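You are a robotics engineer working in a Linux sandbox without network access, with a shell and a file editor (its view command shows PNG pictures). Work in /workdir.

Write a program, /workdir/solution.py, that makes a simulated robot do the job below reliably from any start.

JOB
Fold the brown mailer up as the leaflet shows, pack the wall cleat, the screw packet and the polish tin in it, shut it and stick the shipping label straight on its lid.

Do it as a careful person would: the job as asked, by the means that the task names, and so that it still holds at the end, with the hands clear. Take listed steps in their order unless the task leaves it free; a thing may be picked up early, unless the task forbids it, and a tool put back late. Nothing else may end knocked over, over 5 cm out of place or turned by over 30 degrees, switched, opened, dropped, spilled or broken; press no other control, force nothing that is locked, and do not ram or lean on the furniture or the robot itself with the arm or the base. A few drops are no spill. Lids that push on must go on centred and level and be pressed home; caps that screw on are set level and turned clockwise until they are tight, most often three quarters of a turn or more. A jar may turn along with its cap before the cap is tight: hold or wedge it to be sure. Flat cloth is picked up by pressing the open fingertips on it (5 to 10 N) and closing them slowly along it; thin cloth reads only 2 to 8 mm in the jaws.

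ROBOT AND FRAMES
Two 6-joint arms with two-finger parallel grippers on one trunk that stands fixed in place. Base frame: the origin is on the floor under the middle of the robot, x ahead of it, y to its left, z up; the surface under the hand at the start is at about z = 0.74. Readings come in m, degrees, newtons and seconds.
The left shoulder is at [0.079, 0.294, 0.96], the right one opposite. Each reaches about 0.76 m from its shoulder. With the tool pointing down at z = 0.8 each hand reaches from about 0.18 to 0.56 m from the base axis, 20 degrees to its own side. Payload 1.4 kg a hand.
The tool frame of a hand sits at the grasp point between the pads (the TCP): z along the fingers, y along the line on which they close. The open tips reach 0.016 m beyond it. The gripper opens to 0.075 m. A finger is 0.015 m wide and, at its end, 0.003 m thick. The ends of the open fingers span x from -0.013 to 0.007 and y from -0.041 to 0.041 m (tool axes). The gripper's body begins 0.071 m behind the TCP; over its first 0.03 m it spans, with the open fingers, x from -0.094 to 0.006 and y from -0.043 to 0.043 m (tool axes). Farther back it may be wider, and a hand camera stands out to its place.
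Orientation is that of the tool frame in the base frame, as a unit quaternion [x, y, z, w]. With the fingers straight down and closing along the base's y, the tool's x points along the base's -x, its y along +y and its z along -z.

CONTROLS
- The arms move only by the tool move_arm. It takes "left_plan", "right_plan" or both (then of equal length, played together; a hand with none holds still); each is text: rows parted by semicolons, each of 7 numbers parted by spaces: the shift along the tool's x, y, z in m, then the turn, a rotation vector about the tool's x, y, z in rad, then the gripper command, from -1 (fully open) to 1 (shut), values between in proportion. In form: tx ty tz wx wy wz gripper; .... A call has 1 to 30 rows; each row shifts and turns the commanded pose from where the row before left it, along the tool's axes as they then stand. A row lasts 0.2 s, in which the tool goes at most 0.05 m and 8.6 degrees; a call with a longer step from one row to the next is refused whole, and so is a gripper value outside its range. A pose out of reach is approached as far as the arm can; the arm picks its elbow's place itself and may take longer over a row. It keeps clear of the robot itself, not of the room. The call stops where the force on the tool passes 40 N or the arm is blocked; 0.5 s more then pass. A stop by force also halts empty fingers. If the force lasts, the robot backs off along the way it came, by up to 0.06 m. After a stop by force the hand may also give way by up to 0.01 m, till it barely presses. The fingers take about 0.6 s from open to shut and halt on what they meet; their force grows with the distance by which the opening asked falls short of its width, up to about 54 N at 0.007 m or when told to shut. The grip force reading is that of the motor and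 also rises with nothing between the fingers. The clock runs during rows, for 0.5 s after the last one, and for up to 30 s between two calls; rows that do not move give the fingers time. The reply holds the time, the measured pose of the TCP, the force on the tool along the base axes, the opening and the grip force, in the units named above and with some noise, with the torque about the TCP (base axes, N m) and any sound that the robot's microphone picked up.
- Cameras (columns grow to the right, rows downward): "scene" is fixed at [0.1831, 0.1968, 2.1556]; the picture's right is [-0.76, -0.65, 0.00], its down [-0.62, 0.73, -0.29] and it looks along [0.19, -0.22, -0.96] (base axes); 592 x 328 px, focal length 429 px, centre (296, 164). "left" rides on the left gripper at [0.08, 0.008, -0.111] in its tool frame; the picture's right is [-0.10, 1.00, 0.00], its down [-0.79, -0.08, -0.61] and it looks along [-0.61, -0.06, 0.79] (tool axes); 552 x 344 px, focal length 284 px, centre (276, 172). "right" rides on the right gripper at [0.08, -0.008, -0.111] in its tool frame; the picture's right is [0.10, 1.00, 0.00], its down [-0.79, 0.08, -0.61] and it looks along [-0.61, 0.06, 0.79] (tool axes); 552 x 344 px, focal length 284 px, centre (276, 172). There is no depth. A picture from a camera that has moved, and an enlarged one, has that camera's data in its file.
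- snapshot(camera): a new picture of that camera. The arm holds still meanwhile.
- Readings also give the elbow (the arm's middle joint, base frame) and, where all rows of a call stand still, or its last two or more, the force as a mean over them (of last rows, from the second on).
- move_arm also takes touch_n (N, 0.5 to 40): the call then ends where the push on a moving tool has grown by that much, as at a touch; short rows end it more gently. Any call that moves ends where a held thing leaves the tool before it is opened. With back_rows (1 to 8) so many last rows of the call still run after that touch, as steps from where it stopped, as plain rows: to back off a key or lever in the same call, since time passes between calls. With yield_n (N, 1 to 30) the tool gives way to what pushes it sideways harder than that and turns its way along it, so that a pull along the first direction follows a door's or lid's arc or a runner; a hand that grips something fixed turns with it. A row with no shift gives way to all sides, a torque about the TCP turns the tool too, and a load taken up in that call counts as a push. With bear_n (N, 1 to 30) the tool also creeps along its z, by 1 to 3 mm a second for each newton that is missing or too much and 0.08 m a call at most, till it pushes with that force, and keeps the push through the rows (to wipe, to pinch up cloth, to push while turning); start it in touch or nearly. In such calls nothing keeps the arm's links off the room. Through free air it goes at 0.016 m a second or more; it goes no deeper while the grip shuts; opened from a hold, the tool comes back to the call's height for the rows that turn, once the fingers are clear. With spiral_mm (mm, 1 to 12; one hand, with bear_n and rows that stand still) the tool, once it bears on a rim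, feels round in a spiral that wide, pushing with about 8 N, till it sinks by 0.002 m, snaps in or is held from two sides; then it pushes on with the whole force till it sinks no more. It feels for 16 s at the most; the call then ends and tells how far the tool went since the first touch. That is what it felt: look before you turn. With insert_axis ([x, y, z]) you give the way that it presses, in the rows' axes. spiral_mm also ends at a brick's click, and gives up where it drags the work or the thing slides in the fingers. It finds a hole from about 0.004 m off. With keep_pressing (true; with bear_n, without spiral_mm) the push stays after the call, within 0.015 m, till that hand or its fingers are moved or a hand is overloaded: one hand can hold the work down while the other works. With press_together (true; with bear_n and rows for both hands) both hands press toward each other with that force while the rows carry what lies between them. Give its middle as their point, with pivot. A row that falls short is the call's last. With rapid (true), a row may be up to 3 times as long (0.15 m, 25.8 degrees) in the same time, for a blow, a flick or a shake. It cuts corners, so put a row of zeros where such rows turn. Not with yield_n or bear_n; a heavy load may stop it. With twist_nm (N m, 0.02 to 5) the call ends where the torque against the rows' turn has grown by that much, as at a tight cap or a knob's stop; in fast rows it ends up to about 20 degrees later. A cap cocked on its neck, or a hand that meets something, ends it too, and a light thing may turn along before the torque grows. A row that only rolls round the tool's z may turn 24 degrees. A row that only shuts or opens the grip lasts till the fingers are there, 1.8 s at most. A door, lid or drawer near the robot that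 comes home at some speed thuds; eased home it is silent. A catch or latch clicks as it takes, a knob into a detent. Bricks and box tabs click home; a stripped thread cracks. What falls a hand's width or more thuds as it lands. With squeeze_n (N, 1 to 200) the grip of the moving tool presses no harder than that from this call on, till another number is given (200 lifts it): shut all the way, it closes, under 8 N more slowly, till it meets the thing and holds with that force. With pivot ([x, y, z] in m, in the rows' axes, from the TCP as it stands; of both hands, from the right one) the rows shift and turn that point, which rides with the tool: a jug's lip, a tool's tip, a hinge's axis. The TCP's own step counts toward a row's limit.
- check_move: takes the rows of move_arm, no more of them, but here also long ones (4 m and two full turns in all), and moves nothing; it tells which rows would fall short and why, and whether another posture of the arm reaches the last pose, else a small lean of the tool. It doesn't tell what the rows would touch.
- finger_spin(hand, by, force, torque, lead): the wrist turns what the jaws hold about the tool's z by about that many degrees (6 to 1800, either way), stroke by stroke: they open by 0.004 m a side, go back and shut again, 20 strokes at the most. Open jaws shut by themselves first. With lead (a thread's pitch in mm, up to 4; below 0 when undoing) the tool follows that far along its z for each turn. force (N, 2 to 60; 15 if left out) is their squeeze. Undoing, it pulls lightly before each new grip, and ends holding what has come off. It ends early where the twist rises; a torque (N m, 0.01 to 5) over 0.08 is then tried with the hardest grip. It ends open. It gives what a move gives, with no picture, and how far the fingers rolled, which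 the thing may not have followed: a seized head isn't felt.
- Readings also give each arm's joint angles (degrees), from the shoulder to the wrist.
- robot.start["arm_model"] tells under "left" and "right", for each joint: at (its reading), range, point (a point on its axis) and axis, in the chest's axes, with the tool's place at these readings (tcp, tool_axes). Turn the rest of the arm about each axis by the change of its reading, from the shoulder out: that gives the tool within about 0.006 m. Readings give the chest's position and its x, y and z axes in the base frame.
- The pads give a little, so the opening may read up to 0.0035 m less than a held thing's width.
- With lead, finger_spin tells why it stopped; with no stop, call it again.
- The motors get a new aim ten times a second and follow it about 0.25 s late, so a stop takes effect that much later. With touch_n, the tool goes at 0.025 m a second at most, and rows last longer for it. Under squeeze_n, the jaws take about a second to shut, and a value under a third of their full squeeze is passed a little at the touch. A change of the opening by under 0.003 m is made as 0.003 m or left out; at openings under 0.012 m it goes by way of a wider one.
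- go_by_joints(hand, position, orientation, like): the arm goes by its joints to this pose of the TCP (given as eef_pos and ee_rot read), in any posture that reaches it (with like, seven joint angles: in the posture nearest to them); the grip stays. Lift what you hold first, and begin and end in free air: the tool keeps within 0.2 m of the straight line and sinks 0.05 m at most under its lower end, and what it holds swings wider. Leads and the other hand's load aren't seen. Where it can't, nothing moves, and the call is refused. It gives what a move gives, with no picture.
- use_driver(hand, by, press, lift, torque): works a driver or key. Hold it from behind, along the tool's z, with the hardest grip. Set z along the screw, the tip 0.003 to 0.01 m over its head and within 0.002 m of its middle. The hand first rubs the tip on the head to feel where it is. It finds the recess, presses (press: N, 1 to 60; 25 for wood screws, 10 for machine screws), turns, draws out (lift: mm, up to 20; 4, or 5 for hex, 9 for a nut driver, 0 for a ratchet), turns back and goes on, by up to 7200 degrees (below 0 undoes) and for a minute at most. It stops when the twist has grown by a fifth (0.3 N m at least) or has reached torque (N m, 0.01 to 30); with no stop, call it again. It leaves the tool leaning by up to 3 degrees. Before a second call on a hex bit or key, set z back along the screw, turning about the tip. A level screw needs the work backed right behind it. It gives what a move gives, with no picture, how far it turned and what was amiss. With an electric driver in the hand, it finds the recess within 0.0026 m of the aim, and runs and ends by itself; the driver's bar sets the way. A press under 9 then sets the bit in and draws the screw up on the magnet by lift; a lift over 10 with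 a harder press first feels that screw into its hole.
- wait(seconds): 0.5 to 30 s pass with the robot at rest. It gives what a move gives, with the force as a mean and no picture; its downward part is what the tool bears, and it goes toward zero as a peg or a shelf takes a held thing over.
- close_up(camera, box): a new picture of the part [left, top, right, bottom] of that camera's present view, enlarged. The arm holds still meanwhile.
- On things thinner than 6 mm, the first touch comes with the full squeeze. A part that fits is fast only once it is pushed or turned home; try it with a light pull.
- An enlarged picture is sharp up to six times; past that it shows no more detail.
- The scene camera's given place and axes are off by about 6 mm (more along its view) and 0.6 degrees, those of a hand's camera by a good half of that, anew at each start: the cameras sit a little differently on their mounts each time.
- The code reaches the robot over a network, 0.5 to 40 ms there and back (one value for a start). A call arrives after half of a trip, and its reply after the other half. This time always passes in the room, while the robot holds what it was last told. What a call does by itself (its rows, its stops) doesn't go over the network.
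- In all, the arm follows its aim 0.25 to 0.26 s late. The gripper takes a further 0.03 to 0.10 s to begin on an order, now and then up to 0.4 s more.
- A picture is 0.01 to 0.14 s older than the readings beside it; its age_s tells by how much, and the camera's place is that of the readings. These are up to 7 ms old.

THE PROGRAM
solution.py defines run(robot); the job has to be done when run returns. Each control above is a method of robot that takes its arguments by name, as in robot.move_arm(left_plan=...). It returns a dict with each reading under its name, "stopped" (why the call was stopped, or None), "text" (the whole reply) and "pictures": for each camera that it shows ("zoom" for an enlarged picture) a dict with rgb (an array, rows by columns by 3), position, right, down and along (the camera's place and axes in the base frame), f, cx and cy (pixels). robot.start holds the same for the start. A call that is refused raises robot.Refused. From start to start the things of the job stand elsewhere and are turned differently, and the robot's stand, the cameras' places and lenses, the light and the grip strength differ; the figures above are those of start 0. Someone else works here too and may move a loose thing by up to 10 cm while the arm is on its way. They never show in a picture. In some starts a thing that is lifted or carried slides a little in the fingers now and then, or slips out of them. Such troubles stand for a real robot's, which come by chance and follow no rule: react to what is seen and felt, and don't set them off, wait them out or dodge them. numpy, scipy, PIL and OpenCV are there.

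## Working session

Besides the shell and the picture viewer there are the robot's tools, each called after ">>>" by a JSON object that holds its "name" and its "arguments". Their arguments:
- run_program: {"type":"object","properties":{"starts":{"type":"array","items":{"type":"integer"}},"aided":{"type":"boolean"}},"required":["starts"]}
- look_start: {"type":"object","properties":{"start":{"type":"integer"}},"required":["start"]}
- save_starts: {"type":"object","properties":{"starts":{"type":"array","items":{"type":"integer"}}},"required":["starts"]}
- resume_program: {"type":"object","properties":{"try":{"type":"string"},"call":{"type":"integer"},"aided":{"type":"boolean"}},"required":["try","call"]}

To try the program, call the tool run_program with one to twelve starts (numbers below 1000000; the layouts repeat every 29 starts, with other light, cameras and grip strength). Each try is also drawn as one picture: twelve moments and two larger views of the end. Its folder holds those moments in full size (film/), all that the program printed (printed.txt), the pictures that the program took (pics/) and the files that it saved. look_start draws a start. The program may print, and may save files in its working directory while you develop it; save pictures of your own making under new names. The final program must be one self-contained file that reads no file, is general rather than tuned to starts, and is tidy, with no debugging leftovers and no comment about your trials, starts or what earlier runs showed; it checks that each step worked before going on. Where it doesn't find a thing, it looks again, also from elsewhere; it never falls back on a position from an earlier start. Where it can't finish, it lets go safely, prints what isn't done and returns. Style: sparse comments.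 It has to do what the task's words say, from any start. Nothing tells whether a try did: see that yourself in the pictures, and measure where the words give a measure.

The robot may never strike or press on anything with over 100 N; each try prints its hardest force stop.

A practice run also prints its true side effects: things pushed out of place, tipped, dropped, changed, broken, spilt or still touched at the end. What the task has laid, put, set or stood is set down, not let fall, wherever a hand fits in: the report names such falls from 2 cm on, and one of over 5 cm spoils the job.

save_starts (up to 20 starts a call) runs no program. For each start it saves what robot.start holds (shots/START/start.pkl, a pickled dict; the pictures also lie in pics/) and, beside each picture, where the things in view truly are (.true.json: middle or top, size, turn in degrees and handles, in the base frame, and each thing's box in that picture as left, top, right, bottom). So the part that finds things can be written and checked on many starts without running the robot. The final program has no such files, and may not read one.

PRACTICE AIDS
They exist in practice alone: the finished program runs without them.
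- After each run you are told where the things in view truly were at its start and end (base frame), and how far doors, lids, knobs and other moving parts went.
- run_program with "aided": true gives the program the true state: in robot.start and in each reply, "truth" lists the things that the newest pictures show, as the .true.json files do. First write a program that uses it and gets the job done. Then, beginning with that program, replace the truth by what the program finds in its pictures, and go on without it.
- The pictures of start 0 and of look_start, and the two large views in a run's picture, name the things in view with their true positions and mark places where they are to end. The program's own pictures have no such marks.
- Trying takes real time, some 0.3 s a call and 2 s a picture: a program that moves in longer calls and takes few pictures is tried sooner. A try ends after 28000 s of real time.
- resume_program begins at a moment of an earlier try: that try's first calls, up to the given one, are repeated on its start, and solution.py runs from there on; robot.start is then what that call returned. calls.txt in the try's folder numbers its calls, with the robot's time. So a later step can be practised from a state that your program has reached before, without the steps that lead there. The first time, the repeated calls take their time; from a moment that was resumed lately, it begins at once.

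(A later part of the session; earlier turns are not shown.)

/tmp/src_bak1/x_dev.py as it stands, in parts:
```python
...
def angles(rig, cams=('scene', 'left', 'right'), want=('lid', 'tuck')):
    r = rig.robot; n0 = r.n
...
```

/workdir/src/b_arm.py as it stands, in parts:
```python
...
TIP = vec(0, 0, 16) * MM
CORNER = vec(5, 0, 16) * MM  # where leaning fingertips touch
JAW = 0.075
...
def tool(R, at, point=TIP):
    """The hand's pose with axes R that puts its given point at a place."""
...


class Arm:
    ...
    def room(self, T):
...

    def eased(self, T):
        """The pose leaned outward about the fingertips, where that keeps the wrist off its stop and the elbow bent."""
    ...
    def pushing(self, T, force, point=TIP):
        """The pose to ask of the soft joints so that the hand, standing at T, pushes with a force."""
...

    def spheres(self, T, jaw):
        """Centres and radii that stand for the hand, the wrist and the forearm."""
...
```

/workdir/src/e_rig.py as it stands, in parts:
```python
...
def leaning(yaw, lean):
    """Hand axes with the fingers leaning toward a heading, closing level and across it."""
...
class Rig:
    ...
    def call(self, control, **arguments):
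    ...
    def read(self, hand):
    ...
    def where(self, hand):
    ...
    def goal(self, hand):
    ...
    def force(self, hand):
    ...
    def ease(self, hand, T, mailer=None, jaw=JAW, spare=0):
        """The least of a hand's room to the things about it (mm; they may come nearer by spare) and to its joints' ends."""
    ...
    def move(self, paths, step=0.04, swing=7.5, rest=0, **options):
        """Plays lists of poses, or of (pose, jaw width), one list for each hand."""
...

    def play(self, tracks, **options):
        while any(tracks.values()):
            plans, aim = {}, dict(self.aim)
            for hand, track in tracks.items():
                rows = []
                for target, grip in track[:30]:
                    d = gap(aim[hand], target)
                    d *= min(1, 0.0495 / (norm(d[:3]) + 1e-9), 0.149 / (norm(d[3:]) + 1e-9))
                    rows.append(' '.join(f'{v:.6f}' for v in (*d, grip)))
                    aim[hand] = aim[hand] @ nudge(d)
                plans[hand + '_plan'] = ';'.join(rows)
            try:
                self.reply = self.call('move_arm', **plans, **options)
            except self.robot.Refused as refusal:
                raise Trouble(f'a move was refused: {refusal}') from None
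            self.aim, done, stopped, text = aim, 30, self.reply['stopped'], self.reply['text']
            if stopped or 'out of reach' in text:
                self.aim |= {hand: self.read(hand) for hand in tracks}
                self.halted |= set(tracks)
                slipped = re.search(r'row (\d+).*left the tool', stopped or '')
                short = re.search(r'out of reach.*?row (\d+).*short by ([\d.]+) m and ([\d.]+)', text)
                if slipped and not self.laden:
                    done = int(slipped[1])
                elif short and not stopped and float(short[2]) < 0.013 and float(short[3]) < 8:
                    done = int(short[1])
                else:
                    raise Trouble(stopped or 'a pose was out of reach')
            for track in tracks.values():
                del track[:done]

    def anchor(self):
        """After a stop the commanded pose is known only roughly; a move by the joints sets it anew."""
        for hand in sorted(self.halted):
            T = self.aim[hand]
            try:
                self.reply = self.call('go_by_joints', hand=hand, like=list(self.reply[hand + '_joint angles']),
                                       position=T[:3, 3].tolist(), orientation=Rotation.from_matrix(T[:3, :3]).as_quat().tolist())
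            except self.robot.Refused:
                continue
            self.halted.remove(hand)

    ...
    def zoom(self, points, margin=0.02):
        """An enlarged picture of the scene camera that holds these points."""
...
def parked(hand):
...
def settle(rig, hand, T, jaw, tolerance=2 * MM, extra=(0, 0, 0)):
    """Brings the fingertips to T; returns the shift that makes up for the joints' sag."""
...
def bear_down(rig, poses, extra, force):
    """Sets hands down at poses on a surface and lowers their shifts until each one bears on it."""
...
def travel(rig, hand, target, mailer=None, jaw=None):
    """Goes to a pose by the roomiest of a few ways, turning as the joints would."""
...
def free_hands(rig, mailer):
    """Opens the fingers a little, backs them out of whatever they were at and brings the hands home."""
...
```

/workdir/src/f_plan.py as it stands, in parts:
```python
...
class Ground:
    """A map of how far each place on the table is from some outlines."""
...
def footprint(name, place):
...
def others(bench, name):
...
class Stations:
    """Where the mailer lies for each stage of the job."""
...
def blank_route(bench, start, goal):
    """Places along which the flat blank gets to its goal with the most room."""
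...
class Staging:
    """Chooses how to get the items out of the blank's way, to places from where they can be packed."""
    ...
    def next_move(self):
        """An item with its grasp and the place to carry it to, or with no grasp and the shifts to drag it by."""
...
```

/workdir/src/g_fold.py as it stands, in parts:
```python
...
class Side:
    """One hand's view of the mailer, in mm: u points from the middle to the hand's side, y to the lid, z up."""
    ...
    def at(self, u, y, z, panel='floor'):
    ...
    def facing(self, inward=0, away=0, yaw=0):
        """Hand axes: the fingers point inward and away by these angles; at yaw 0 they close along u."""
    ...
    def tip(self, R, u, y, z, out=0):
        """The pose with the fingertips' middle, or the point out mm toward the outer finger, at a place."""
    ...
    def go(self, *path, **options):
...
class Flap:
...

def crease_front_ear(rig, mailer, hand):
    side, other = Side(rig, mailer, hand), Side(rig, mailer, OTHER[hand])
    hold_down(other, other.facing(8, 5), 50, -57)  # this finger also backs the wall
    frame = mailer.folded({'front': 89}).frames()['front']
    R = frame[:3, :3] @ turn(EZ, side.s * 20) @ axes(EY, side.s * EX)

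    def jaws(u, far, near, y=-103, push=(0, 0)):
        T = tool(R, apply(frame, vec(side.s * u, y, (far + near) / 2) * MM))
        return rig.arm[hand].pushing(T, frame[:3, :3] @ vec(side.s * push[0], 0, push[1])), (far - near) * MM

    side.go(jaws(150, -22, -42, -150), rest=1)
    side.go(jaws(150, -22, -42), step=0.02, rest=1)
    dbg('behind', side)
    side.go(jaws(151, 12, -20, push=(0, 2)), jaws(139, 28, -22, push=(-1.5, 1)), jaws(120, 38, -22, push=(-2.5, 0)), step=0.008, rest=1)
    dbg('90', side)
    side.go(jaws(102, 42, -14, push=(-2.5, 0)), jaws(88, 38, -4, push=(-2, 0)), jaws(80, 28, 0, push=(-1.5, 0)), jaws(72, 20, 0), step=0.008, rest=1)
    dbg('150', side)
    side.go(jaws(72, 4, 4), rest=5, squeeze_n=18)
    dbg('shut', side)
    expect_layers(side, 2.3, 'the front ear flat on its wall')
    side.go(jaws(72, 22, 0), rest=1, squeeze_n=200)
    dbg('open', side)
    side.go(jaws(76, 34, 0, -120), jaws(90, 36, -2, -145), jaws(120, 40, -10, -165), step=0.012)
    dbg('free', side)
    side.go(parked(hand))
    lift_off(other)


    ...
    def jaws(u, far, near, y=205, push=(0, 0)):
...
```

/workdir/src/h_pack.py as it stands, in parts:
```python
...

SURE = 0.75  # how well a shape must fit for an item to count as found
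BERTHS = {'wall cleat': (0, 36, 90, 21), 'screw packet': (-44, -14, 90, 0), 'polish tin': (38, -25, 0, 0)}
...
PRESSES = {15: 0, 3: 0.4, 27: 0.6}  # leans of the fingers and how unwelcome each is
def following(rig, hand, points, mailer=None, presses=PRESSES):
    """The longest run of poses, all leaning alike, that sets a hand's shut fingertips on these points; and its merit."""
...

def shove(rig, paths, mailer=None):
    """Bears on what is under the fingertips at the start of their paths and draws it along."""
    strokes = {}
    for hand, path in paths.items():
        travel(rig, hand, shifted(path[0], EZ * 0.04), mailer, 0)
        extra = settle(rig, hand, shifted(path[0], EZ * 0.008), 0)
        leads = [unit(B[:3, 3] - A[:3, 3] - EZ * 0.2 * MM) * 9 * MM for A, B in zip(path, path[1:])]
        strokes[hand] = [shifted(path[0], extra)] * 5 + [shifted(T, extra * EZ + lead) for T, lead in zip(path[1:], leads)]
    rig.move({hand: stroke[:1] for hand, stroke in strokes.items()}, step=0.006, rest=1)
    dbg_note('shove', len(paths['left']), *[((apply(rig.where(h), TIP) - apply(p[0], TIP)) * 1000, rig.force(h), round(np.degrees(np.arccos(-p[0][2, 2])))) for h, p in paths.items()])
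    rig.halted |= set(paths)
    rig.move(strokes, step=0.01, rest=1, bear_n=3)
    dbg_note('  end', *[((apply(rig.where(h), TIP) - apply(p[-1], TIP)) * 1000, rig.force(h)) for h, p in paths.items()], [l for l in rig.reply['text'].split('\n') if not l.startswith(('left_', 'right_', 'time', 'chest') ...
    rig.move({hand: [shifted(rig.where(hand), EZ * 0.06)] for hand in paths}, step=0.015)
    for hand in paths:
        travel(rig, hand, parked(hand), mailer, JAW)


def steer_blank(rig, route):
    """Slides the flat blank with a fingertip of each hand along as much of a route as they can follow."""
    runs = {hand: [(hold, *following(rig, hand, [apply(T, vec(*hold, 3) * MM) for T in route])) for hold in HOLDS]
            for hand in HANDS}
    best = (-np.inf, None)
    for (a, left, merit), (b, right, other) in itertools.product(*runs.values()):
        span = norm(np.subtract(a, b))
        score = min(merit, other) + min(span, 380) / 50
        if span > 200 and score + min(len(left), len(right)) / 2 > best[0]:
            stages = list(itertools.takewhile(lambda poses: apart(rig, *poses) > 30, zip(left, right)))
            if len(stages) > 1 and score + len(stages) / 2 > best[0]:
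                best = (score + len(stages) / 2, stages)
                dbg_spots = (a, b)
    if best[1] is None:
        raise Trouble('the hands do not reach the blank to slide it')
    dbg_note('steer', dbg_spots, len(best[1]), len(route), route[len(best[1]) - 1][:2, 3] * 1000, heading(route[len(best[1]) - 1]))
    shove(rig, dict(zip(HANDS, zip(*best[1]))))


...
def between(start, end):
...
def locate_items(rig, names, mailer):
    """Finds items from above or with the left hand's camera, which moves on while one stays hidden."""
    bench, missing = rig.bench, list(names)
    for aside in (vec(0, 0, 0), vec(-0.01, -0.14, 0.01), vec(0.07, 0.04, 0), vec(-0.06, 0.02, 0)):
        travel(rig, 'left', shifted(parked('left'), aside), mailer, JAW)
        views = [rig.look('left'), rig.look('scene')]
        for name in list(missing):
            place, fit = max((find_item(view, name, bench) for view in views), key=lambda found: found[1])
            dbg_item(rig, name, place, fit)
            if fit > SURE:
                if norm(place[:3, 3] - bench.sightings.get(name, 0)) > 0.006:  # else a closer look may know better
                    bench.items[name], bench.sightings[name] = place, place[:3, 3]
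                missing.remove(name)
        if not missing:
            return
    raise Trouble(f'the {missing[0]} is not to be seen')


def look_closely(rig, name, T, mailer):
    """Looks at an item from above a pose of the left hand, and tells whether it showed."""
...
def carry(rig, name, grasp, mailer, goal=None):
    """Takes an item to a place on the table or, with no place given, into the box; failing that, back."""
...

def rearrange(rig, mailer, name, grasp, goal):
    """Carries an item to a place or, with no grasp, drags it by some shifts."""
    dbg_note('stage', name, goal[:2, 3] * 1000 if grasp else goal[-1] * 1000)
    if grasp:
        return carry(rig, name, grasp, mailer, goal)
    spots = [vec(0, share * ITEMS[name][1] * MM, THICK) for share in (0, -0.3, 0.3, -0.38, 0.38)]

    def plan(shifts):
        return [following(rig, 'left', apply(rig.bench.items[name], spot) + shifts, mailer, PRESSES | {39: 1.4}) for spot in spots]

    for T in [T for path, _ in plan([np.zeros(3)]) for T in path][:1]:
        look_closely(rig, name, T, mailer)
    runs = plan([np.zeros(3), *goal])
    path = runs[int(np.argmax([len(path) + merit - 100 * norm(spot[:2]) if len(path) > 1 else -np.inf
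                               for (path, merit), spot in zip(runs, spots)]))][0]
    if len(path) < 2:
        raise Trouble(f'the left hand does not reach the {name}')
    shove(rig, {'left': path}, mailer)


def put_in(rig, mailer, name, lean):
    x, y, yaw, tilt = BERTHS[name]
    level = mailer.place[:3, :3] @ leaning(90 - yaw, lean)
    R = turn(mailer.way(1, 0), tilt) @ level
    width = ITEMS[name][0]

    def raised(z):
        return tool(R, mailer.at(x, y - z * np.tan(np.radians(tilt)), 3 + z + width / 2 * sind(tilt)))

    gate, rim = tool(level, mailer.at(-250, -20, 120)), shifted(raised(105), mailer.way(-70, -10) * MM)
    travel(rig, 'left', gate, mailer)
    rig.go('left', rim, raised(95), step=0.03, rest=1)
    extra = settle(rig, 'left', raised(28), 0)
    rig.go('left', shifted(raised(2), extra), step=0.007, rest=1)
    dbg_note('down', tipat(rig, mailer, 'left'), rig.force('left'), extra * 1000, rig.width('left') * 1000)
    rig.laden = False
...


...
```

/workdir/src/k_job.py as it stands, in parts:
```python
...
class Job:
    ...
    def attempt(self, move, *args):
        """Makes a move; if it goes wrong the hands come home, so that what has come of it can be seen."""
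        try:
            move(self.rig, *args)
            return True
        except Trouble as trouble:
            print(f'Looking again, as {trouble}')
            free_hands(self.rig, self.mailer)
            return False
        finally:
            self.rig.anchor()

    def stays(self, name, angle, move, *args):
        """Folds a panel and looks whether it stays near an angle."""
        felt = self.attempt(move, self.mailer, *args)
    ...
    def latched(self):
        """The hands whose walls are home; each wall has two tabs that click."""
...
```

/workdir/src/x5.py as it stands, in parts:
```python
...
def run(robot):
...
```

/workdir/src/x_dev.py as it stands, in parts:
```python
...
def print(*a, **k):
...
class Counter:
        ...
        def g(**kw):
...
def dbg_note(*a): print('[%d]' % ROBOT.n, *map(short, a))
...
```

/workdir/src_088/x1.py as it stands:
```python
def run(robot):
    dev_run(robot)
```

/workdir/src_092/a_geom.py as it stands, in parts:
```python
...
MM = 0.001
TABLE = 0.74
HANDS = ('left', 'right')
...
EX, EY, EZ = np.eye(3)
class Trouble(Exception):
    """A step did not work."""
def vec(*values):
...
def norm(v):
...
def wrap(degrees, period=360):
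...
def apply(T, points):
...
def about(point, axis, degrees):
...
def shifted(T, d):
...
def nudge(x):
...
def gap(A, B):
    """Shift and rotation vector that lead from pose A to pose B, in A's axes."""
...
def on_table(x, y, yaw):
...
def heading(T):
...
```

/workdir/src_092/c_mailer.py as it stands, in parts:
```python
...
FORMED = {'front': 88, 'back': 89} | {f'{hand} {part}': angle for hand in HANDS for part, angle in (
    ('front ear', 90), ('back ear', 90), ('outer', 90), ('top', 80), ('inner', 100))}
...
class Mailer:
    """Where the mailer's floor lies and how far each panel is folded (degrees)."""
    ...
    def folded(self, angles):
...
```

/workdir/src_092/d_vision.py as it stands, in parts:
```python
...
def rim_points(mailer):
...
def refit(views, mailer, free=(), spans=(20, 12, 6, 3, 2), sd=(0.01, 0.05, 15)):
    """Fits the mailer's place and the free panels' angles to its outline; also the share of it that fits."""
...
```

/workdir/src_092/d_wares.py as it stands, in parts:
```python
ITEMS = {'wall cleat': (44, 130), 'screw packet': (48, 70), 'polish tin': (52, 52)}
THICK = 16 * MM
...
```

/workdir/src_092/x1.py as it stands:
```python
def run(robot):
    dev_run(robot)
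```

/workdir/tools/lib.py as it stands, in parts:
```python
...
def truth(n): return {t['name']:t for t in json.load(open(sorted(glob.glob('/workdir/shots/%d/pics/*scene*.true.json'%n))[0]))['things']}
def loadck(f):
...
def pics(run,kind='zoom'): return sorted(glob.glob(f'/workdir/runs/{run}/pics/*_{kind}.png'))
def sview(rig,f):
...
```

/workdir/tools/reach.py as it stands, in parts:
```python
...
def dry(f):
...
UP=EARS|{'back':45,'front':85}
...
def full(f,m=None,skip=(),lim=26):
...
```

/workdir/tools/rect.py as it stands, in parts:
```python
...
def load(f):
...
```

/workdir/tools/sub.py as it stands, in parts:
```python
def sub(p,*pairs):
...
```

```bash
cd /workdir && cp -r src src_094 && cat > /tmp/e1.py <<'EOF'
exec(open('/workdir/tools/sub.py').read())
between('h_pack.py','def shove(','def steer_blank(','''def shove(rig, paths, lead, mailer=None):
    """Bears on what is under the fingertips at the start of their paths and draws it along; the soft arms need a lead."""
    def dragging(hand, A, B):
        way = B[:3, 3] - A[:3, 3]
        way /= max(norm(way), 6 * MM)
        return shifted(rig.arm[hand].pushing(shifted(B, way * lead), 4 * (0.9 * way - EZ), CORNER), EZ * extra[hand][2] + deeper)

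    extra, deeper = {}, -EZ * 3 * MM
    for hand, path in paths.items():
        travel(rig, hand, shifted(path[0], EZ * 0.04), mailer, 0)
        extra[hand] = settle(rig, hand, shifted(path[0], EZ * 0.008), 0)
    bear_down(rig, {hand: path[0] for hand, path in paths.items()}, extra, 4)
    dbg_note('shove', len(paths['left']), *[((apply(rig.where(h), TIP) - apply(p[0], TIP)) * 1000, rig.force(h), round(np.degrees(np.arccos(-p[0][2, 2])))) for h, p in paths.items()])
    rig.move({hand: [shifted(rig.goal(hand), deeper)] + [dragging(hand, A, B) for A, B in zip(path, path[1:])]
              for hand, path in paths.items()}, step=0.011, rest=1)
    dbg_note('  end', *[((apply(rig.where(h), TIP) - apply(p[-1], TIP)) * 1000, rig.force(h)) for h, p in paths.items()])
    rig.move({hand: [shifted(rig.where(hand), EZ * 0.06)] for hand in paths}, step=0.015)
    for hand in paths:
        travel(rig, hand, parked(hand), mailer, JAW)


''')
sub('h_pack.py',("shove(rig, dict(zip(HANDS, zip(*best[1]))))","shove(rig, dict(zip(HANDS, zip(*best[1]))), 19 * MM)"),
("""                missing.remove(name)
""","""                bench.left = max(bench.left, footprint(name, place)[:, 1].max() + 0.01)  # the table's edge may be hidden
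                missing.remove(name)
"""))
between('h_pack.py','def rearrange(','def put_in(','''def astride_far(rig, name):
    """The pose in which the left hand, leaning far out, has an item between its fingers; and the item's width there."""
    place = rig.bench.items[name]
    out = place[:3, 3] - rig.arm['left'].base
    outward = np.degrees(np.arctan2(out[1], out[0]))
    ways = [(heading(place) + 90 * k, ITEMS[name][1 - k % 2] * MM) for k in range(4)]
    yaw, width = min((way for way in ways if way[1] < JAW - 3 * MM), key=lambda way: abs(wrap(way[0] - outward)))
    return tool(leaning(outward if name == 'polish tin' else yaw, 42), place[:3, 3] + EZ * 4 * MM, CORNER), width


def haul(rig, name, shifts, mailer):
    """Draws an item in by its sides. One finger comes down first and pushes it into line with the jaws."""
    look_closely(rig, name, astride_far(rig, name)[0], mailer)
    T, width = astride_far(rig, name)
    if rig.arm['left'].room(rig.arm['left'].eased(T)) < 2:
        raise Trouble(f'the left hand does not reach the {name}')
    across = T[:3, 1]
    tilted = about(apply(T, TIP + EY * JAW / 2), np.cross(EZ, across), 15) @ T
    travel(rig, 'left', shifted(tilted, across * 6 * MM + EZ * 0.05), mailer, JAW)
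    extra = settle(rig, 'left', shifted(tilted, across * 6 * MM + EZ * 0.02), JAW)
    path = [shifted(tilted, across * 6 * MM), shifted(tilted, -across * 9 * MM), shifted(T, -across * 9 * MM)]
    rig.go('left', *[shifted(stage, extra) for stage in path], step=0.005, swing=3, rest=1)
    dbg_note('astride', (apply(rig.where('left'), TIP) - apply(T, TIP)) * 1000, rig.force('left'))
    rig.go('left', (rig.goal('left'), 0), rest=6, squeeze_n=30)
    dbg_note('held', rig.width('left') * 1000, width * 1000)
    if abs(rig.width('left') - width) > 6 * MM:
        raise Trouble(f'the {name} is not between the fingers')
    start = shifted(rig.goal('left'), across * 9 * MM)
    rig.go('left', *[shifted(start, shift) for shift in shifts], step=0.012, rest=1)
    rig.go('left', (rig.goal('left'), JAW), rest=3, squeeze_n=200)
    rig.go('left', shifted(rig.goal('left'), EZ * 0.06), step=0.015)
    travel(rig, 'left', parked('left'), mailer, JAW)


def rearrange(rig, mailer, name, grasp, goal):
    """Carries an item to a place or, with no grasp, drags it by some shifts."""
    dbg_note('stage', name, goal[:2, 3] * 1000 if grasp else goal[-1] * 1000)
    if grasp:
        return carry(rig, name, grasp, mailer, goal)

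    def pressing():
        runs = []
        for share in (0, -0.3, 0.3) if name == 'wall cleat' else (0,):
            spot = apply(rig.bench.items[name], vec(0, share * ITEMS[name][1] * MM, THICK))
            path, merit = following(rig, 'left', spot + [np.zeros(3), *goal], mailer, PRESSES | {39: 1.4})
            runs += [(len(path) + merit - 13 * abs(share), path)] * (len(path) > 1)
        return max(runs, key=lambda run: run[0], default=(0, None))[1]

    if path := pressing():
        look_closely(rig, name, path[0], mailer)
    if path := pressing():
        return shove(rig, {'left': path}, 8 * MM, mailer)
    haul(rig, name, goal, mailer)


''')
between('e_rig.py','    def play(self','    def anchor(','''    def play(self, tracks, **options):
        jolts = 0
        while any(tracks.values()):
            plans, aim = {}, dict(self.aim)
            for hand, track in tracks.items():
                rows = []
                for target, grip in track[:30]:
                    d = gap(aim[hand], target)
                    d *= min(1, 0.0495 / (norm(d[:3]) + 1e-9), 0.149 / (norm(d[3:]) + 1e-9))
                    rows.append(' '.join(f'{v:.6f}' for v in (*d, grip)))
                    aim[hand] = aim[hand] @ nudge(d)
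                plans[hand + '_plan'] = ';'.join(rows)
            try:
                self.reply = self.call('move_arm', **plans, **options)
            except self.robot.Refused as refusal:
                raise Trouble(f'a move was refused: {refusal}') from None
            self.aim, done, stopped, text = dict(aim), 30, self.reply['stopped'], self.reply['text']
            if stopped or 'out of reach' in text:
                forced = re.search(r'row (\\d+) \\((\\w+) hand\\): the force', stopped or '')
                slipped = re.search(r'row (\\d+).*left the tool', stopped or '')
                short = re.search(r'out of reach.*?row (\\d+).*short by ([\\d.]+) m and ([\\d.]+)', text)
                for hand in {*tracks, *forced.groups()[1:]} if forced else tracks:
                    self.aim[hand] = self.read(hand)
                    self.halted.add(hand)
                if forced and forced[2] not in tracks and not jolts and norm(self.force(forced[2])) < 25:
                    self.play({forced[2]: [(aim[forced[2]], self.grip[forced[2]])] * 3})  # the resting hand takes its hold again
                    jolts, done = 1, int(forced[1]) - 1
                elif slipped and not self.laden:
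                    done = int(slipped[1])
                elif short and not stopped and float(short[2]) < 0.013 and float(short[3]) < 8:
                    done = int(short[1])
                else:
                    raise Trouble(stopped or 'a pose was out of reach')
            for track in tracks.values():
                del track[:done]

''')
sub('g_fold.py',('def crease_front_ear(','''def set_level(rig, mailer):
    """Presses the floor down again, should the raised lid have tipped the half folded mailer over."""
    def tipping(mailer, angle):
        return about(mailer.at(0, 65.6), mailer.way(-1, 0), angle) @ mailer.place

    level, tipped = mailer.folded({'back': 45}), Mailer(tipping(mailer, 36), mailer.angles | {'back': 36})
    view = rig.zoom(np.vstack([rim_points(level), rim_points(tipped)]))
    (_, share), (tipped, other) = (refit([view], guess, ('back',)) for guess in (level, tipped))
    dbg_note('level', share, 'tipped', other)
    if other > share:
        place = tipping(tipped, -36)
        side = Side(rig, Mailer(on_table(*place[:2, 3], heading(place))), 'right')
        R = side.facing(20, 10)
        side.go((side.tip(R, 205, -10, 110), 0), rest=1)
        side.go(side.tip(R, 200, -10, 55), side.tip(R, 200, -20, 4), step=0.006, rest=5)
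        side.go(side.tip(R, 205, -20, 110), step=0.008)
        side.go(parked('right'))


def crease_front_ear('''))
sub('k_job.py',('''            move(self.rig, *args)
            return True
        except Trouble as trouble:
            print(f'Looking again, as {trouble}')
            free_hands(self.rig, self.mailer)
            return False
        finally:
            self.rig.anchor()
''','''            move(self.rig, *args)
        except Trouble as trouble:
            print(f'Looking again, as {trouble}')
            free_hands(self.rig, self.mailer)
            self.rig.anchor()
            if move is not set_level and self.mailer.angles['back'] > 25 and not self.latched():
                self.attempt(set_level, self.mailer)
            return False
        self.rig.anchor()
        return True
'''))
EOF
python3 /tmp/e1.py && python3 /tmp/w4.py 093_start324 left 575 580 | cut -c1-220; python3 /tmp/w4.py 093_start324 right 575 580 | cut -c1-220;  python3 /tmp/w4.py 093_start343 right 278 283 | cut -c1-220; cat /tmp/w4.py; grep -h -B1 -A3 'stage' runs/09[23]_start*/log.txt runs/08[78]_start*/log.txt | grep -E 'stage.* 0\.\]' | awk '{print $3,$4}' | sort | uniq -c
```

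```text
575 [333.  61. 746.] [ 4. -8. 11.] [ 36.  40.   0. 105.  28.  86.  32.] [ 1.  1. 19.] time_s: 992.3
576 [333.  61. 746.] [ 4. -8. 11.] [ 36.  40.   0. 105.  28.  86.  32.] [ 1.  0. 19.] time_s: 993.6
577 [333.  61. 746.] [ 4. -8. 11.] [ 36.  40.   0. 105.  28.  86.  32.] [ 1.  2. 19.] time_s: 996.6
578 [333.  61. 746.] [  5. -10.  12.] [ 36.  39.   0. 105.  28.  86.  32.] [-1.  1.  1.] time_s: 998.4
579 [338.  51. 759.] [ 5. -7.  8.] [ 36.  38.   0. 104.  28.  84.  32.] [ 3. -2. -2.] time_s: 999.6
580 [333.  59. 870.] [ 5. -3.  6.] [35. 25.  0. 98. 48. 84. 32.] [ 0. -1. -2.] time_s: 1002.1
575 [ 280. -150.  844.] [-2. -3.  1.] [ 32.  -2.   0. 138.  28.  75. -53.] [-0. -1.  2.] time_s: 992.3
576 [ 281. -150.  797.] [-2. -1.  2.] [ 32.   7.   0. 143.  15.  75. -54.] [0. 0. 3.] time_s: 993.6
577 [ 326. -115.  800.] [ 2. -2.  1.] [ 32.  16.   0. 131.  16.  74. -54.] [-3. -3.  1.] time_s: 996.6
578 [330. -80. 802.] [0. 0. 0.] [ 36.  20.   0. 125.  18.  73. -50.] [ 3.  4. -0.] time_s: 998.4
579 [330. -80. 802.] [0. 0. 0.] [ 36.  20.   0. 125.  17.  72. -50.] [2. 3. 0.] time_s: 999.6
580 [330. -80. 802.] [ 0. -0.  0.] [ 36.  20.   0. 125.  17.  72. -50.] [2. 2. 0.] time_s: 1002.1
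278 [ 410. -102.  780.] [6. 1. 6.] [ 37.  27.   0. 129. -14. 116.  26.] [-2. -0.  3.] time_s: 477.0
279 [ 410. -102.  780.] [6. 3. 6.] [ 37.  27.   0. 129. -15. 116.  26.] [-1. -0.  2.] time_s: 479.0
280 [ 410. -102.  780.] [6. 3. 6.] [ 37.  27.   0. 129. -15. 116.  26.] [-0. -0.  1.] time_s: 479.9
281 [ 410. -102.  780.] [8. 3. 8.] [ 37.  27.   0. 129. -15. 116.  25.] [-2. -1.  0.] time_s: 481.1
282 [ 410. -102.  780.] [7. 3. 8.] [ 37.  27.   0. 129. -15. 116.  25.] [1. 1. 0.] time_s: 482.4
283 [ 410. -102.  780.] [7. 3. 8.] [ 37.  27.   0. 129. -15. 116.  25.] [0. 0. 1.] time_s: 484.5
import pickle,sys,numpy as np
np.set_printoptions(precision=0,suppress=True,linewidth=200)
L=pickle.load(open('/workdir/runs/%s/log.pkl'%sys.argv[1],'rb')); h=sys.argv[2]
for n,aim,rep,o in L:
    if int(sys.argv[3])<=n<=int(sys.argv[4]):
        print(n,aim[h][:3,3]*1000,np.array(rep[h+'_eef_pos'])*1000-aim[h][:3,3]*1000,np.array(rep[h+'_joint angles']),np.array(rep[h+'_contact_force']),rep['text'].split('\n')[0][:90])
     27 polish tin
     60 screw packet
    103 wall cleat
```

```bash
cd /workdir && cat > /tmp/c1.py <<'EOF'
import pickle,glob,re,numpy as np
np.set_printoptions(precision=0,suppress=True,linewidth=200)
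for f in sorted(glob.glob('/workdir/runs/0[89]*/log.pkl')):
    try: L=pickle.load(open(f,'rb'))
    except Exception: continue
    for (n0,a0,r0,_),(n,a,r,o),(n2,a2,r2,_) in zip(L,L[1:],L[2:]):
        m=re.search(r'\((\w+) hand\): the (\w+)',r['stopped'] or '')
        if not m: continue
        h={'left':'right','right':'left'}[m[1]]
        F0=np.array(r0[h+'_contact_force'])
        if F0[2]>12 and np.allclose(a0[h],a[h]): print(f.split('/')[-2],n,m[2],'other',h,F0,np.array(r[h+'_contact_force']))
EOF
python3 /tmp/c1.py | head -30
```

```text
080_start1 203 force other left [ 2.  1. 22.] [2. 0. 6.]
090_start17 238 force other left [ 1.  2. 24.] [1. 2. 9.]
090_start17 299 force other left [ 1.  2. 21.] [-1.  4.  6.]
090_start17 394 force other left [ 1.  2. 22.] [-1.  4.  7.]
090_start19 235 force other right [ 0. -2. 18.] [ 0. -2.  7.]
090_start7 242 force other right [ 1.  0. 16.] [ 1. -1.  6.]
092_start5 450 force other left [-0.  3. 26.] [0. 2. 8.]
```

```bash
cd /workdir && cat > /tmp/e2.py <<'EOF'
exec(open('/workdir/tools/sub.py').read())
sub('e_rig.py',("for hand in {*tracks, *forced.groups()[1:]} if forced else tracks:","for hand in HANDS if forced else tracks:"))
EOF
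python3 /tmp/e2.py; cat > /tmp/h1.py <<'EOF'
exec(open('/workdir/tools/lib.py').read())
import time
cks={}
for d in sorted(glob.glob('/workdir/runs/08[78]_start*')+glob.glob('/workdir/runs/09[0-3]_start*')):
    if os.path.exists(d+'/ck_1.pkl'): cks[int(d.split('start')[1])%29]=d
for n in map(int,sys.argv[1:]):
    rig,st=loadck(cks[n]+'/ck_1.pkl'); m=st['mailer']; S=Stations(rig.bench)
    t=truth(n)
    for k in map(int,os.listdir('/workdir/shots')):
        if k%29==n:
            for a,b in truth(k).items(): t.setdefault(a,b)
    rig.bench.items={k:on_table(*t[k]['centre'][:2],t[k]['yaw']+90*(t[k]['size'][0]>t[k]['size'][1])) for k in ITEMS if k in t}
    b=rig.bench
    for k,p in b.items.items(): b.left=max(b.left,footprint(k,p)[:,1].max()+0.01)
    route=blank_route(b,m.place,S.flat); out=[]
    for _ in range(8):
        mv=Staging(rig,m,Mailer(S.packing,FORMED),route,(S.flat,S.folding)).next_move()
        if not mv: break
        name,grasp,goal=mv
        if grasp: b.items[name]=goal; out.append('carry '+name[-4:]); continue
        res=[]
        for share in (0,-.3,.3):
            spot=apply(b.items[name],vec(0,share*ITEMS[name][1]*MM,THICK))
            path,merit=following(rig,'left',spot+[np.zeros(3),*goal],m,PRESSES|{39:1.4})
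            res.append('%d/%d:%s'%(len(path),len(goal)+1,round(np.degrees(np.arccos(-path[0][2,2]))) if path else '-'))
        T,w=astride_far(rig,name); arm=rig.arm['left']; g=Ground(others(b,name))
        across=T[:3,1]; tilted=about(apply(T,TIP+EY*JAW/2),np.cross(EZ,across),15)@T
        Ts=[arm.eased(x) for x in [tilted,T]+[shifted(T,s) for s in goal]]
        low=min(g.room((lambda p:p[p[:,2]<TABLE+THICK+2*MM])(arm.spheres(x,JAW)[0])) for x in Ts)
        out.append('DRAG %s %s %s %s haul w%.0f lean %.0f room %.0f ease %s crowd %.0f'%(name[-4:],np.round(b.items[name][:2,3]*1000),np.round(goal[-1][:2]*1000),res,w*1000,np.degrees(np.arccos(-Ts[1][2,2])),arm.room(Ts[1]),[round(rig.ease('left',x,m)) for x in Ts[:2]+Ts[-1:]],low*1000))
        b.items[name]=shifted(b.items[name],goal[-1])
    print(n,len(b.items),'\n   '.join(out),flush=True)
EOF
(python3 /tmp/h1.py 4 6 8 10 13 14 11 > /tmp/o1.txt 2>&1 &  python3 /tmp/h1.py 16 17 21 22 23 26 27 > /tmp/o2.txt 2>&1; wait); cat /tmp/o1.txt /tmp/o2.txt
```

```text
4 3 DRAG leat [231. 339.] [ 60. -60.] ['0/5:-', '5/5:3', '0/5:-'] haul w44 lean 42 room -14 ease [-74, -74, -34] crowd 73
   carry leat
   carry cket
6 3 carry leat
   carry  tin
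   DRAG cket [686.  80.] [-120.  180.] ['0/12:-', '0/12:-', '0/12:-'] haul w70 lean 43 room 6 ease [31, 18, 27] crowd 40
8 3 DRAG cket [661. 216.] [-60.  40.] ['4/4:39', '4/4:39', '4/4:39'] haul w70 lean 42 room 25 ease [31, 27, 27] crowd 89
   carry leat
10 3 carry leat
   carry  tin
   DRAG cket [644. 172.] [-60.  80.] ['6/6:39', '6/6:27', '6/6:39'] haul w70 lean 42 room 28 ease [31, 27, 27] crowd 140
13 3 DRAG cket [613. 127.] [-60.  20.] ['4/4:27', '4/4:27', '4/4:27'] haul w70 lean 42 room 36 ease [31, 27, 27] crowd 55
   carry leat
   carry  tin
   carry cket
14 3 DRAG leat [228. 311.] [40. 20.] ['3/3:15', '0/3:-', '3/3:15'] haul w44 lean 42 room 7 ease [-42, -52, -12] crowd 168
   DRAG  tin [509. 192.] [40.  0.] ['3/3:15', '3/3:15', '3/3:15'] haul w52 lean 42 room 54 ease [31, 27, 27] crowd 94
   carry leat
   carry  tin
11 3 carry  tin
   carry cket
16 3 DRAG cket [631. 230.] [-40.   0.] ['3/3:27', '3/3:27', '3/3:27'] haul w70 lean 42 room 35 ease [31, 27, 27] crowd 121
   carry cket
17 3 DRAG cket [630.  -5.] [-20.  60.] ['4/4:39', '4/4:39', '0/4:-'] haul w48 lean 42 room 16 ease [31, 27, 27] crowd 67
   carry leat
   carry cket
   carry  tin
21 3 carry leat
   carry  tin
   DRAG cket [583. 116.] [-20.  80.] ['5/5:27', '5/5:27', '5/5:27'] haul w70 lean 42 room 42 ease [31, 27, 27] crowd 95
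   carry cket
22 3 DRAG cket [587. 233.] [-40.   0.] ['3/3:15', '3/3:15', '3/3:15'] haul w70 lean 42 room 46 ease [31, 27, 27] crowd 46
   carry leat
   carry cket
23 3 carry  tin
   carry cket
26 3 DRAG cket [623. 243.] [-60.  20.] ['4/4:27', '4/4:27', '4/4:27'] haul w70 lean 42 room 40 ease [31, 27, 27] crowd 60
   DRAG  tin [714. 242.] [-60.   0.] ['0/4:-', '0/4:-', '0/4:-'] haul w52 lean 42 room 11 ease [31, 27, 27] crowd 55
   carry  tin
27 3 carry  tin
   carry leat
   DRAG cket [660. 194.] [-100.  120.] ['7/7:39', '7/7:39', '7/7:39'] haul w70 lean 42 room 28 ease [31, 27, 27] crowd 140
```

```bash
cd /workdir && cat > /tmp/f1.py <<'EOF'
import glob,re,numpy as np
R=[]
for f in glob.glob('/workdir/runs/08[5-9]_*/log.txt')+glob.glob('/workdir/runs/09[0-3]_*/log.txt'):
    seen=set()
    for l in open(f):
        m=re.match(r'\[\d+\]\s+(cleat|packet|sh tin) ([\d.]+) \[\s*([-\d.]+)\s+([-\d.]+)\s*\] (-?\d+) \| \[\s*([-\d.]+)\s+([-\d.]+)',l)
        if m and (m[1],m[2],m[6],m[7]) not in seen:
            seen.add((m[1],m[2],m[6],m[7]))
            R.append((m[1],float(m[2]),np.hypot(float(m[3])-float(m[6]),float(m[4])-float(m[7])),f.split('/')[-2]))
for r in sorted(R,key=lambda r:r[1]):
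    if r[1]<0.8: print(r[0],r[1],round(r[2]),r[3],end=' | ')
print(len(R))
EOF
python3 /tmp/f1.py; cat tools/build.py tools/names.py
```

```text
cleat 0.51 4 090_start14 | cleat 0.52 4 090_start4 | cleat 0.55 5 093_start323 | cleat 0.62 5 092_start4 | cleat 0.66 35 086_start4 | cleat 0.66 35 087_start4 | cleat 0.68 5 091_start4 | cleat 0.72 3 088_start4 | cleat 0.72 5 087_start4 | cleat 0.73 3 088_start4 | cleat 0.73 3 087_start4 | cleat 0.73 5 087_start4 | cleat 0.73 3 091_start4 | cleat 0.73 3 090_start4 | cleat 0.74 3 086_start4 | cleat 0.74 3 086_start4 | cleat 0.74 3 088_start4 | sh tin 0.74 7 088_start20 | cleat 0.74 3 092_start4 | packet 0.74 24 091_start8 | sh tin 0.75 7 087_start20 | cleat 0.75 3 086_start4 | sh tin 0.75 8 088_start20 | cleat 0.75 3 092_start4 | sh tin 0.76 7 087_start20 | packet 0.76 17 091_start8 | sh tin 0.77 7 087_start20 | sh tin 0.77 7 086_start20 | cleat 0.77 10 091_start19 | packet 0.77 12 091_start8 | sh tin 0.78 6 087_start20 | sh tin 0.78 8 086_start20 | cleat 0.78 9 090_start19 | cleat 0.78 6 093_start323 | cleat 0.78 1 090_start14 | cleat 0.78 9 092_start19 | sh tin 0.79 7 087_start20 | sh tin 0.79 6 086_start20 | sh tin 0.79 7 088_start20 | sh tin 0.79 6 087_start25 | cleat 0.79 2 092_start14 | sh tin 0.79 1 092_start14 | cleat 0.79 6 093_start323 | cleat 0.79 2 090_start14 | 1242
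import sys,glob,base64,os
os.chdir('/workdir')
src=''.join(open(f).read() for f in sorted(glob.glob('src/[a-w]_*.py')))+open('src/x_dev.py').read()
if len(sys.argv)>2:
    b=open(sys.argv[2],'rb').read(); src+='STATE=%r\n'%base64.b64encode(b).decode()
    import pickletools
    for op,arg,_ in pickletools.genops(b):
        if op.name.startswith('BININT'): print('resume call',arg); break
src+=open(sys.argv[1]).read()
compile(src,'solution.py','exec'); open('solution.py','w').write(src)
import dis,sys,builtins,types,importlib.util,ast
p=sys.argv[1] if len(sys.argv)>1 else 'solution.py'
src=open(p).read(); g={'__name__':'x'}; exec(compile(src,p,'exec'),g)
used=set(); attrs=set()
def walk(c):
    for i in dis.get_instructions(c):
        if i.opname in('LOAD_GLOBAL','LOAD_NAME'):
            used.add(i.argval)
            if i.opname=='LOAD_GLOBAL' and i.argval not in g and not hasattr(builtins,i.argval): print('undefined',i.argval,'in',c.co_name)
        if i.opname=='LOAD_ATTR': attrs.add(i.argval)
    for k in c.co_consts:
        if isinstance(k,types.CodeType): walk(k)
walk(compile(src,p,'exec'))
print('unused',[n for n in g if n not in used and not n.startswith('__')])
for n in ast.walk(ast.parse(src)):
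    if isinstance(n,ast.ClassDef):
        u=[f.name for f in n.body if isinstance(f,ast.FunctionDef) and f.name not in attrs and not f.name.startswith('__')]
        if u: print('unused methods',n.name,u)
```

```bash
cd /workdir && sed -i 's/^SURE = 0.75 /SURE = 0.7 /' src/h_pack.py && python3 tools/build.py src/x1.py && python3 tools/names.py && cat > /tmp/t1.py <<'EOF'
exec(open('/workdir/tools/reach.py').read())
m=Mailer(on_table(0.385,0,-91),UP)
def f(D):
    side=Side(D,m,'right'); R=side.facing(20,10)
    side.go((side.tip(R, 205, -10, 110), 0), rest=1)
    side.go(side.tip(R, 200, -10, 55), side.tip(R, 200, -20, 4), step=0.006, rest=5)
print(dry(f), full(f,m))
rig,st=loadck('/workdir/runs/093_start343/ck_4.pkl'); m=st['mailer']
class Stop(Exception): pass
for f in pics('093_start343')[-14:]:
    rig.zoom=lambda *a,f=f: sview(rig,f)
    def move(paths,**o): print('   go',np.round(apply(paths['right'][0][0],TIP)*1000)); raise Stop
    rig.move=move; dbg_note=lambda *a:print(f[-12:],*map(short,a))
    try: set_level(rig,Mailer(on_table(.387,-.002,-84.6),m.angles))
    except Stop: pass
EOF
python3 /tmp/t1.py
```

```text
undefined STATE in restore
unused ['run']
r 20@1 +3  
400_zoom.png level 0.35 tipped 0.51
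   go [ 365. -197.  850.]
401_zoom.png level 0.00 tipped 0.13
   go [ 364. -200.  850.]
402_zoom.png level 0.37 tipped 0.51
   go [ 365. -197.  850.]
404_zoom.png level 0.37 tipped 0.51
   go [ 365. -197.  850.]
411_zoom.png level 0.38 tipped 0.50
   go [ 364. -197.  850.]
413_zoom.png level 0.35 tipped 0.51
   go [ 364. -197.  850.]
414_zoom.png level 0.00 tipped 0.13
   go [ 364. -200.  850.]
415_zoom.png level 0.37 tipped 0.51
   go [ 365. -198.  850.]
417_zoom.png level 0.35 tipped 0.51
   go [ 365. -197.  850.]
424_zoom.png level 0.37 tipped 0.49
   go [ 366. -197.  850.]
426_zoom.png level 0.36 tipped 0.50
   go [ 366. -197.  850.]
427_zoom.png level 0.00 tipped 0.14
   go [ 367. -200.  850.]
428_zoom.png level 0.37 tipped 0.51
   go [ 366. -197.  850.]
430_zoom.png level 0.37 tipped 0.49
   go [ 366. -197.  850.]
```

>>> {"name": "run_program", "arguments": {"starts": [353,354,356,359,372,374,348,350,357,368,373,376], "aided": true}}

```text
start 353: the program ran to its end; ended at 1213 s after 679 calls; force stops 1, the hardest at 40 N; side effects: none; picture: runs/095_start353/film.png
truly, at the start (base frame, m): brown mailer middle [0.538, -0.093, 0.741], turned 80.0 degrees; wall cleat middle [0.316, 0.247, 0.748], turned -172.0 degrees; brown mailer inside top [0.534, -0.092, 0.743], turned 80.0 degrees; screw packet middle [0.583, 0.277, 0.748], turned -8.0 degrees; polish tin middle [0.479, 0.386, 0.748], turned 123.0 degrees; shipping label middle [0.335, -0.348, 0.815], turned -122.0 degrees; brown mailer left lid wing middle [0.321, -0.174, 0.741], turned to 0.0 degrees (shut 90.0, open 0.0); brown mailer lid middle [0.343, -0.058, 0.741], turned to 0.0 degrees (shut 90.0, open 0.0); brown mailer tuck flap middle [0.249, -0.041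, 0.741], turned to -0.0 degrees (shut 90.0, open 0.0); brown mailer left back ear middle [0.418, -0.203, 0.741], turned to 0.0 degrees (shut 90.0, open 0.0); brown mailer back wall middle [0.439, -0.075, 0.741], turned to -0.0 degrees (shut 90.0, open 0.0); brown mailer right lid wing middle [0.363, 0.058, 0.741], turned to 0.0 degrees (shut 90.0, open 0.0); label feeder middle [0.363, -0.365, 0.777], turned -122.0 degrees; brown mailer left outer wall middle [0.513, -0.229, 0.741], turned to 0.0 degrees (shut 90.0, open 0.0); brown mailer right back ear middle [0.464, 0.052, 0.741], turned to 0.0 degrees (shut 90.0, open 0.0); brown mailer left wall top middle [0.507, -0.266, 0.741], turned to 0.0 degrees (shut 90.0, open 0.0)
truly, at the end (base frame, m): shipping label middle [0.374, -0.021, 0.81], turned -86.0 degrees; label feeder middle [0.363, -0.365, 0.777], turned -122.0 degrees; brown mailer left wall top middle [0.366, 0.098, 0.811], turned to 79.9 degrees (shut 90.0, open 0.0); brown mailer right wall top middle [0.38, -0.102, 0.811], turned to 80.2 degrees (shut 90.0, open 0.0); brown mailer right front ear middle [0.344, -0.104, 0.775], turned to 89.6 degrees (shut 90.0, open 0.0); brown mailer left outer wall middle [0.365, 0.102, 0.776], turned to 89.7 degrees (shut 90.0, open 0.0); brown mailer left inner wall middle [0.366, 0.094, 0.778], turned to 99.4 degrees (shut 90.0, open 0.0); brown mailer left lid wing middle [0.367, 0.089, 0.782], turned to 92.3 degrees (shut 90.0, open 0.0); brown mailer right outer wall middle [0.38, -0.105, 0.776], turned to 89.7 degrees (shut 90.0, open 0.0); brown mailer right inner wall middle [0.379, -0.098, 0.778], turned to 99.1 degrees (shut 90.0, open 0.0); brown mailer right lid wing middle [0.379, -0.092, 0.782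], turned to 92.4 degrees (shut 90.0, open 0.0); brown mailer front wall middle [0.307, -0.006, 0.776], turned to 89.3 degrees (shut 90.0, open 0.0); brown mailer lid middle [0.373, -0.002, 0.808], turned to 90.9 degrees (shut 90.0, open 0.0); brown mailer tuck flap middle [0.31, -0.006, 0.775], turned to 88.7 degrees (shut 90.0, open 0.0); brown mailer back wall middle [0.437, 0.003, 0.776], turned to 91.0 degrees (shut 90.0, open 0.0); fence lock lever middle [0.64, 0.56, 0.935], turned to -0.0 degrees (shut 0.0, open 75.0)
truly, parts that move: brown mailer left lid wing turns from 90 (shut) to 0 (open) degrees: 0 at the start, 0 to 172 on the way, 92.3 at the end; brown mailer lid turns from 90 (shut) to 0 (open) degrees: 0 at the start, -51.8 to 91.1 on the way, 90.9 at the end; brown mailer tuck flap turns from 90 (shut) to 0 (open) degrees: -0 at the start, -0.5 to 138.7 on the way, 88.7 at the end; brown mailer left back ear turns from 90 (shut) to 0 (open) degrees: 0 at the start, 0 to 172 on the way, 89.6 at the end; brown mailer back wall turns from 90 (shut) to 0 (open) degrees: -0 at the start, -0.1 to 92 on the way, 91 at the end; brown mailer right lid wing turns from 90 (shut) to 0 (open) degrees: 0 at the start, 0 to 172 on the way, 92.4 at the end; brown mailer left outer wall turns from 90 (shut) to 0 (open) degrees: 0 at the start, -0.1 to 90.4 on the way, 89.7 at the end; brown mailer right back ear turns from 90 (shut) to 0 (open) degrees: 0 at the start, 0 to 172 on the way, 89.6 at the end
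DONE 679

start 354: the program ran to its end; ended at 987 s after 564 calls; force stops 0; side effects: none; picture: runs/095_start354/film.png
truly, at the start (base frame, m): brown mailer middle [0.439, -0.043, 0.741], turned -123.0 degrees; wall cleat middle [0.388, 0.258, 0.748], turned 148.0 degrees; brown mailer inside top [0.442, -0.045, 0.743], turned -123.0 degrees; screw packet middle [0.686, 0.08, 0.748], turned -4.0 degrees; polish tin middle [0.572, 0.244, 0.748], turned -33.0 degrees; shipping label middle [0.56, -0.459, 0.815], turned -115.0 degrees; brown mailer right outer wall middle [0.364, -0.159, 0.741], turned to 0.0 degrees (shut 90.0, open 0.0); brown mailer right wall top middle [0.343, -0.191, 0.741], turned to 0.0 degrees (shut 90.0, open 0.0); brown mailer right inner wall middle [0.323, -0.222, 0.741], turned to 0.0 degrees (shut 90.0, open 0.0); brown mailer right front ear middle [0.286, -0.099, 0.741], turned to -0.0 degrees (shut 90.0, open 0.0); brown mailer left front ear middle [0.426, 0.119, 0.741], turned to -0.0 degrees (shut 90.0, open 0.0); brown mailer right back ear middle [0.452, -0.205, 0.741], turned to 0.0 degrees (shut 90.0, open 0.0); brown mailer front wall middle [0.355, 0.011, 0.741], turned to 0.0 degrees (shut 90.0, open 0.0); brown mailer back wall middle [0.523, -0.097, 0.741], turned to -0.0 degrees (shut 90.0, open 0.0); brown mailer left outer wall middle [0.514, 0.073, 0.741], turned to 0.0 degrees (shut 90.0, open 0.0); brown mailer left wall top middle [0.534, 0.105, 0.741], turned to 0.0 degrees (shut 90.0, open 0.0)
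truly, at the end (base frame, m): brown mailer middle [0.371, -0.002, 0.741], turned -86.0 degrees; shipping label middle [0.373, -0.023, 0.81], turned -84.0 degrees; brown mailer left wall top middle [0.364, 0.097, 0.811], turned to 77.5 degrees (shut 90.0, open 0.0); brown mailer right wall top middle [0.378, -0.102, 0.811], turned to 81.1 degrees (shut 90.0, open 0.0); brown mailer right front ear middle [0.342, -0.105, 0.775], turned to 89.6 degrees (shut 90.0, open 0.0); brown mailer left front ear middle [0.327, 0.095, 0.775], turned to 89.6 degrees (shut 90.0, open 0.0); brown mailer left outer wall middle [0.363, 0.101, 0.776], turned to 89.7 degrees (shut 90.0, open 0.0); brown mailer right outer wall middle [0.379, -0.106, 0.776], turned to 89.7 degrees (shut 90.0, open 0.0); brown mailer left inner wall middle [0.364, 0.094, 0.778], turned to 101.8 degrees (shut 90.0, open 0.0); brown mailer left lid wing middle [0.365, 0.088, 0.782], turned to 92.5 degrees (shut 90.0, open 0.0); brown mailer right inner wall middle [0.378, -0.099, 0.778], turned to 98.3 degrees (shut 90.0, open 0.0); brown mailer right lid wing middle [0.378, -0.093, 0.782], turned to 92.7 degrees (shut 90.0, open 0.0); brown mailer front wall middle [0.305, -0.007, 0.776], turned to 89.4 degrees (shut 90.0, open 0.0); brown mailer lid middle [0.371, -0.002, 0.808], turned to 91.1 degrees (shut 90.0, open 0.0); brown mailer tuck flap middle [0.308, -0.007, 0.775], turned to 88.6 degrees (shut 90.0, open 0.0); label feeder middle [0.59, -0.473, 0.777], turned -115.0 degrees
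truly, parts that move: brown mailer right outer wall turns from 90 (shut) to 0 (open) degrees: 0 at the start, 0 to 90.4 on the way, 89.7 at the end; brown mailer right wall top turns from 90 (shut) to 0 (open) degrees: 0 at the start, 0 to 98 on the way, 81.1 at the end; brown mailer right inner wall turns from 90 (shut) to 0 (open) degrees: 0 at the start, 0 to 109.1 on the way, 98.3 at the end; brown mailer right front ear turns from 90 (shut) to 0 (open) degrees: -0 at the start, -10 to 172 on the way, 89.6 at the end; brown mailer left front ear turns from 90 (shut) to 0 (open) degrees: -0 at the start, -10 to 172 on the way, 89.6 at the end; brown mailer right back ear turns from 90 (shut) to 0 (open) degrees: 0 at the start, 0 to 172 on the way, 89.6 at the end; brown mailer front wall turns from 90 (shut) to 0 (open) degrees: 0 at the start, -0.1 to 139.9 on the way, 89.4 at the end; brown mailer back wall turns from 90 (shut) to 0 (open) degrees: -0 at the start, -0 to 92 on the way, 91 at the end
DONE 564

start 356: the program ran to its end; ended at 1036 s after 577 calls; force stops 0; side effects: none; picture: runs/095_start356/film.png
truly, at the start (base frame, m): brown mailer middle [0.543, 0.027, 0.741], turned 131.0 degrees; wall cleat middle [0.387, 0.327, 0.748], turned 152.0 degrees; brown mailer inside top [0.54, 0.025, 0.743], turned 131.0 degrees; screw packet middle [0.661, 0.216, 0.748], turned -34.0 degrees; polish tin middle [0.506, 0.339, 0.748], turned 169.0 degrees; shipping label middle [0.537, -0.392, 0.815], turned -74.0 degrees; brown mailer tuck flap middle [0.32, -0.164, 0.741], turned to -0.0 degrees (shut 90.0, open 0.0); brown mailer lid middle [0.392, -0.102, 0.741], turned to 0.0 degrees (shut 90.0, open 0.0); brown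 mailer right lid wing middle [0.314, -0.014, 0.741], turned to 0.0 degrees (shut 90.0, open 0.0); brown mailer back wall middle [0.467, -0.038, 0.741], turned to -0.0 degrees (shut 90.0, open 0.0); brown mailer left lid wing middle [0.469, -0.192, 0.741], turned to 0.0 degrees (shut 90.0, open 0.0); brown mailer right back ear middle [0.383, 0.061, 0.741], turned to 0.0 degrees (shut 90.0, open 0.0); brown mailer left back ear middle [0.552, -0.135, 0.741], turned to 0.0 degrees (shut 90.0, open 0.0); brown mailer right outer wall middle [0.452, 0.132, 0.741], turned to 0.0 degrees (shut 90.0, open 0.0); brown mailer right wall top middle [0.428, 0.16, 0.741], turned to 0.0 degrees (shut 90.0, open 0.0); brown mailer right inner wall middle [0.403, 0.189, 0.741], turned to 0.0 degrees (shut 90.0, open 0.0)
truly, at the end (base frame, m): brown mailer middle [0.49, 0.085, 0.741], turned -56.0 degrees; wall cleat middle [0.519, 0.109, 0.751], turned 35.0 degrees; brown mailer inside top [0.493, 0.087, 0.743], turned -56.0 degrees; screw packet middle [0.451, 0.112, 0.751], turned -145.0 degrees; polish tin middle [0.497, 0.007, 0.751], turned -149.0 degrees; shipping label middle [0.537, -0.392, 0.815], turned -74.0 degrees; brown mailer left lid wing middle [0.48, 0.22, 0.875], turned to 0.1 degrees (shut 90.0, open 0.0); brown mailer left wall top middle [0.434, 0.168, 0.811], turned to 80.0 degrees (shut 90.0, open 0.0); brown mailer left outer wall middle [0.432, 0.17, 0.776], turned to 89.7 degrees (shut 90.0, open 0.0); brown mailer left inner wall middle [0.436, 0.164, 0.778], turned to 99.3 degrees (shut 90.0, open 0.0); brown mailer tuck flap middle [0.549, 0.125, 0.969], turned to -1.1 degrees (shut 90.0, open 0.0); brown mailer lid middle [0.546, 0.123, 0.874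], turned to -1.4 degrees (shut 90.0, open 0.0); label feeder middle [0.569, -0.383, 0.777], turned -74.0 degrees; brown mailer front wall middle [0.436, 0.048, 0.776], turned to 90.9 degrees (shut 90.0, open 0.0); brown mailer back wall middle [0.544, 0.122, 0.776], turned to 89.7 degrees (shut 90.0, open 0.0); brown mailer right front ear middle [0.517, -0.018, 0.774], turned to 89.6 degrees (shut 90.0, open 0.0)
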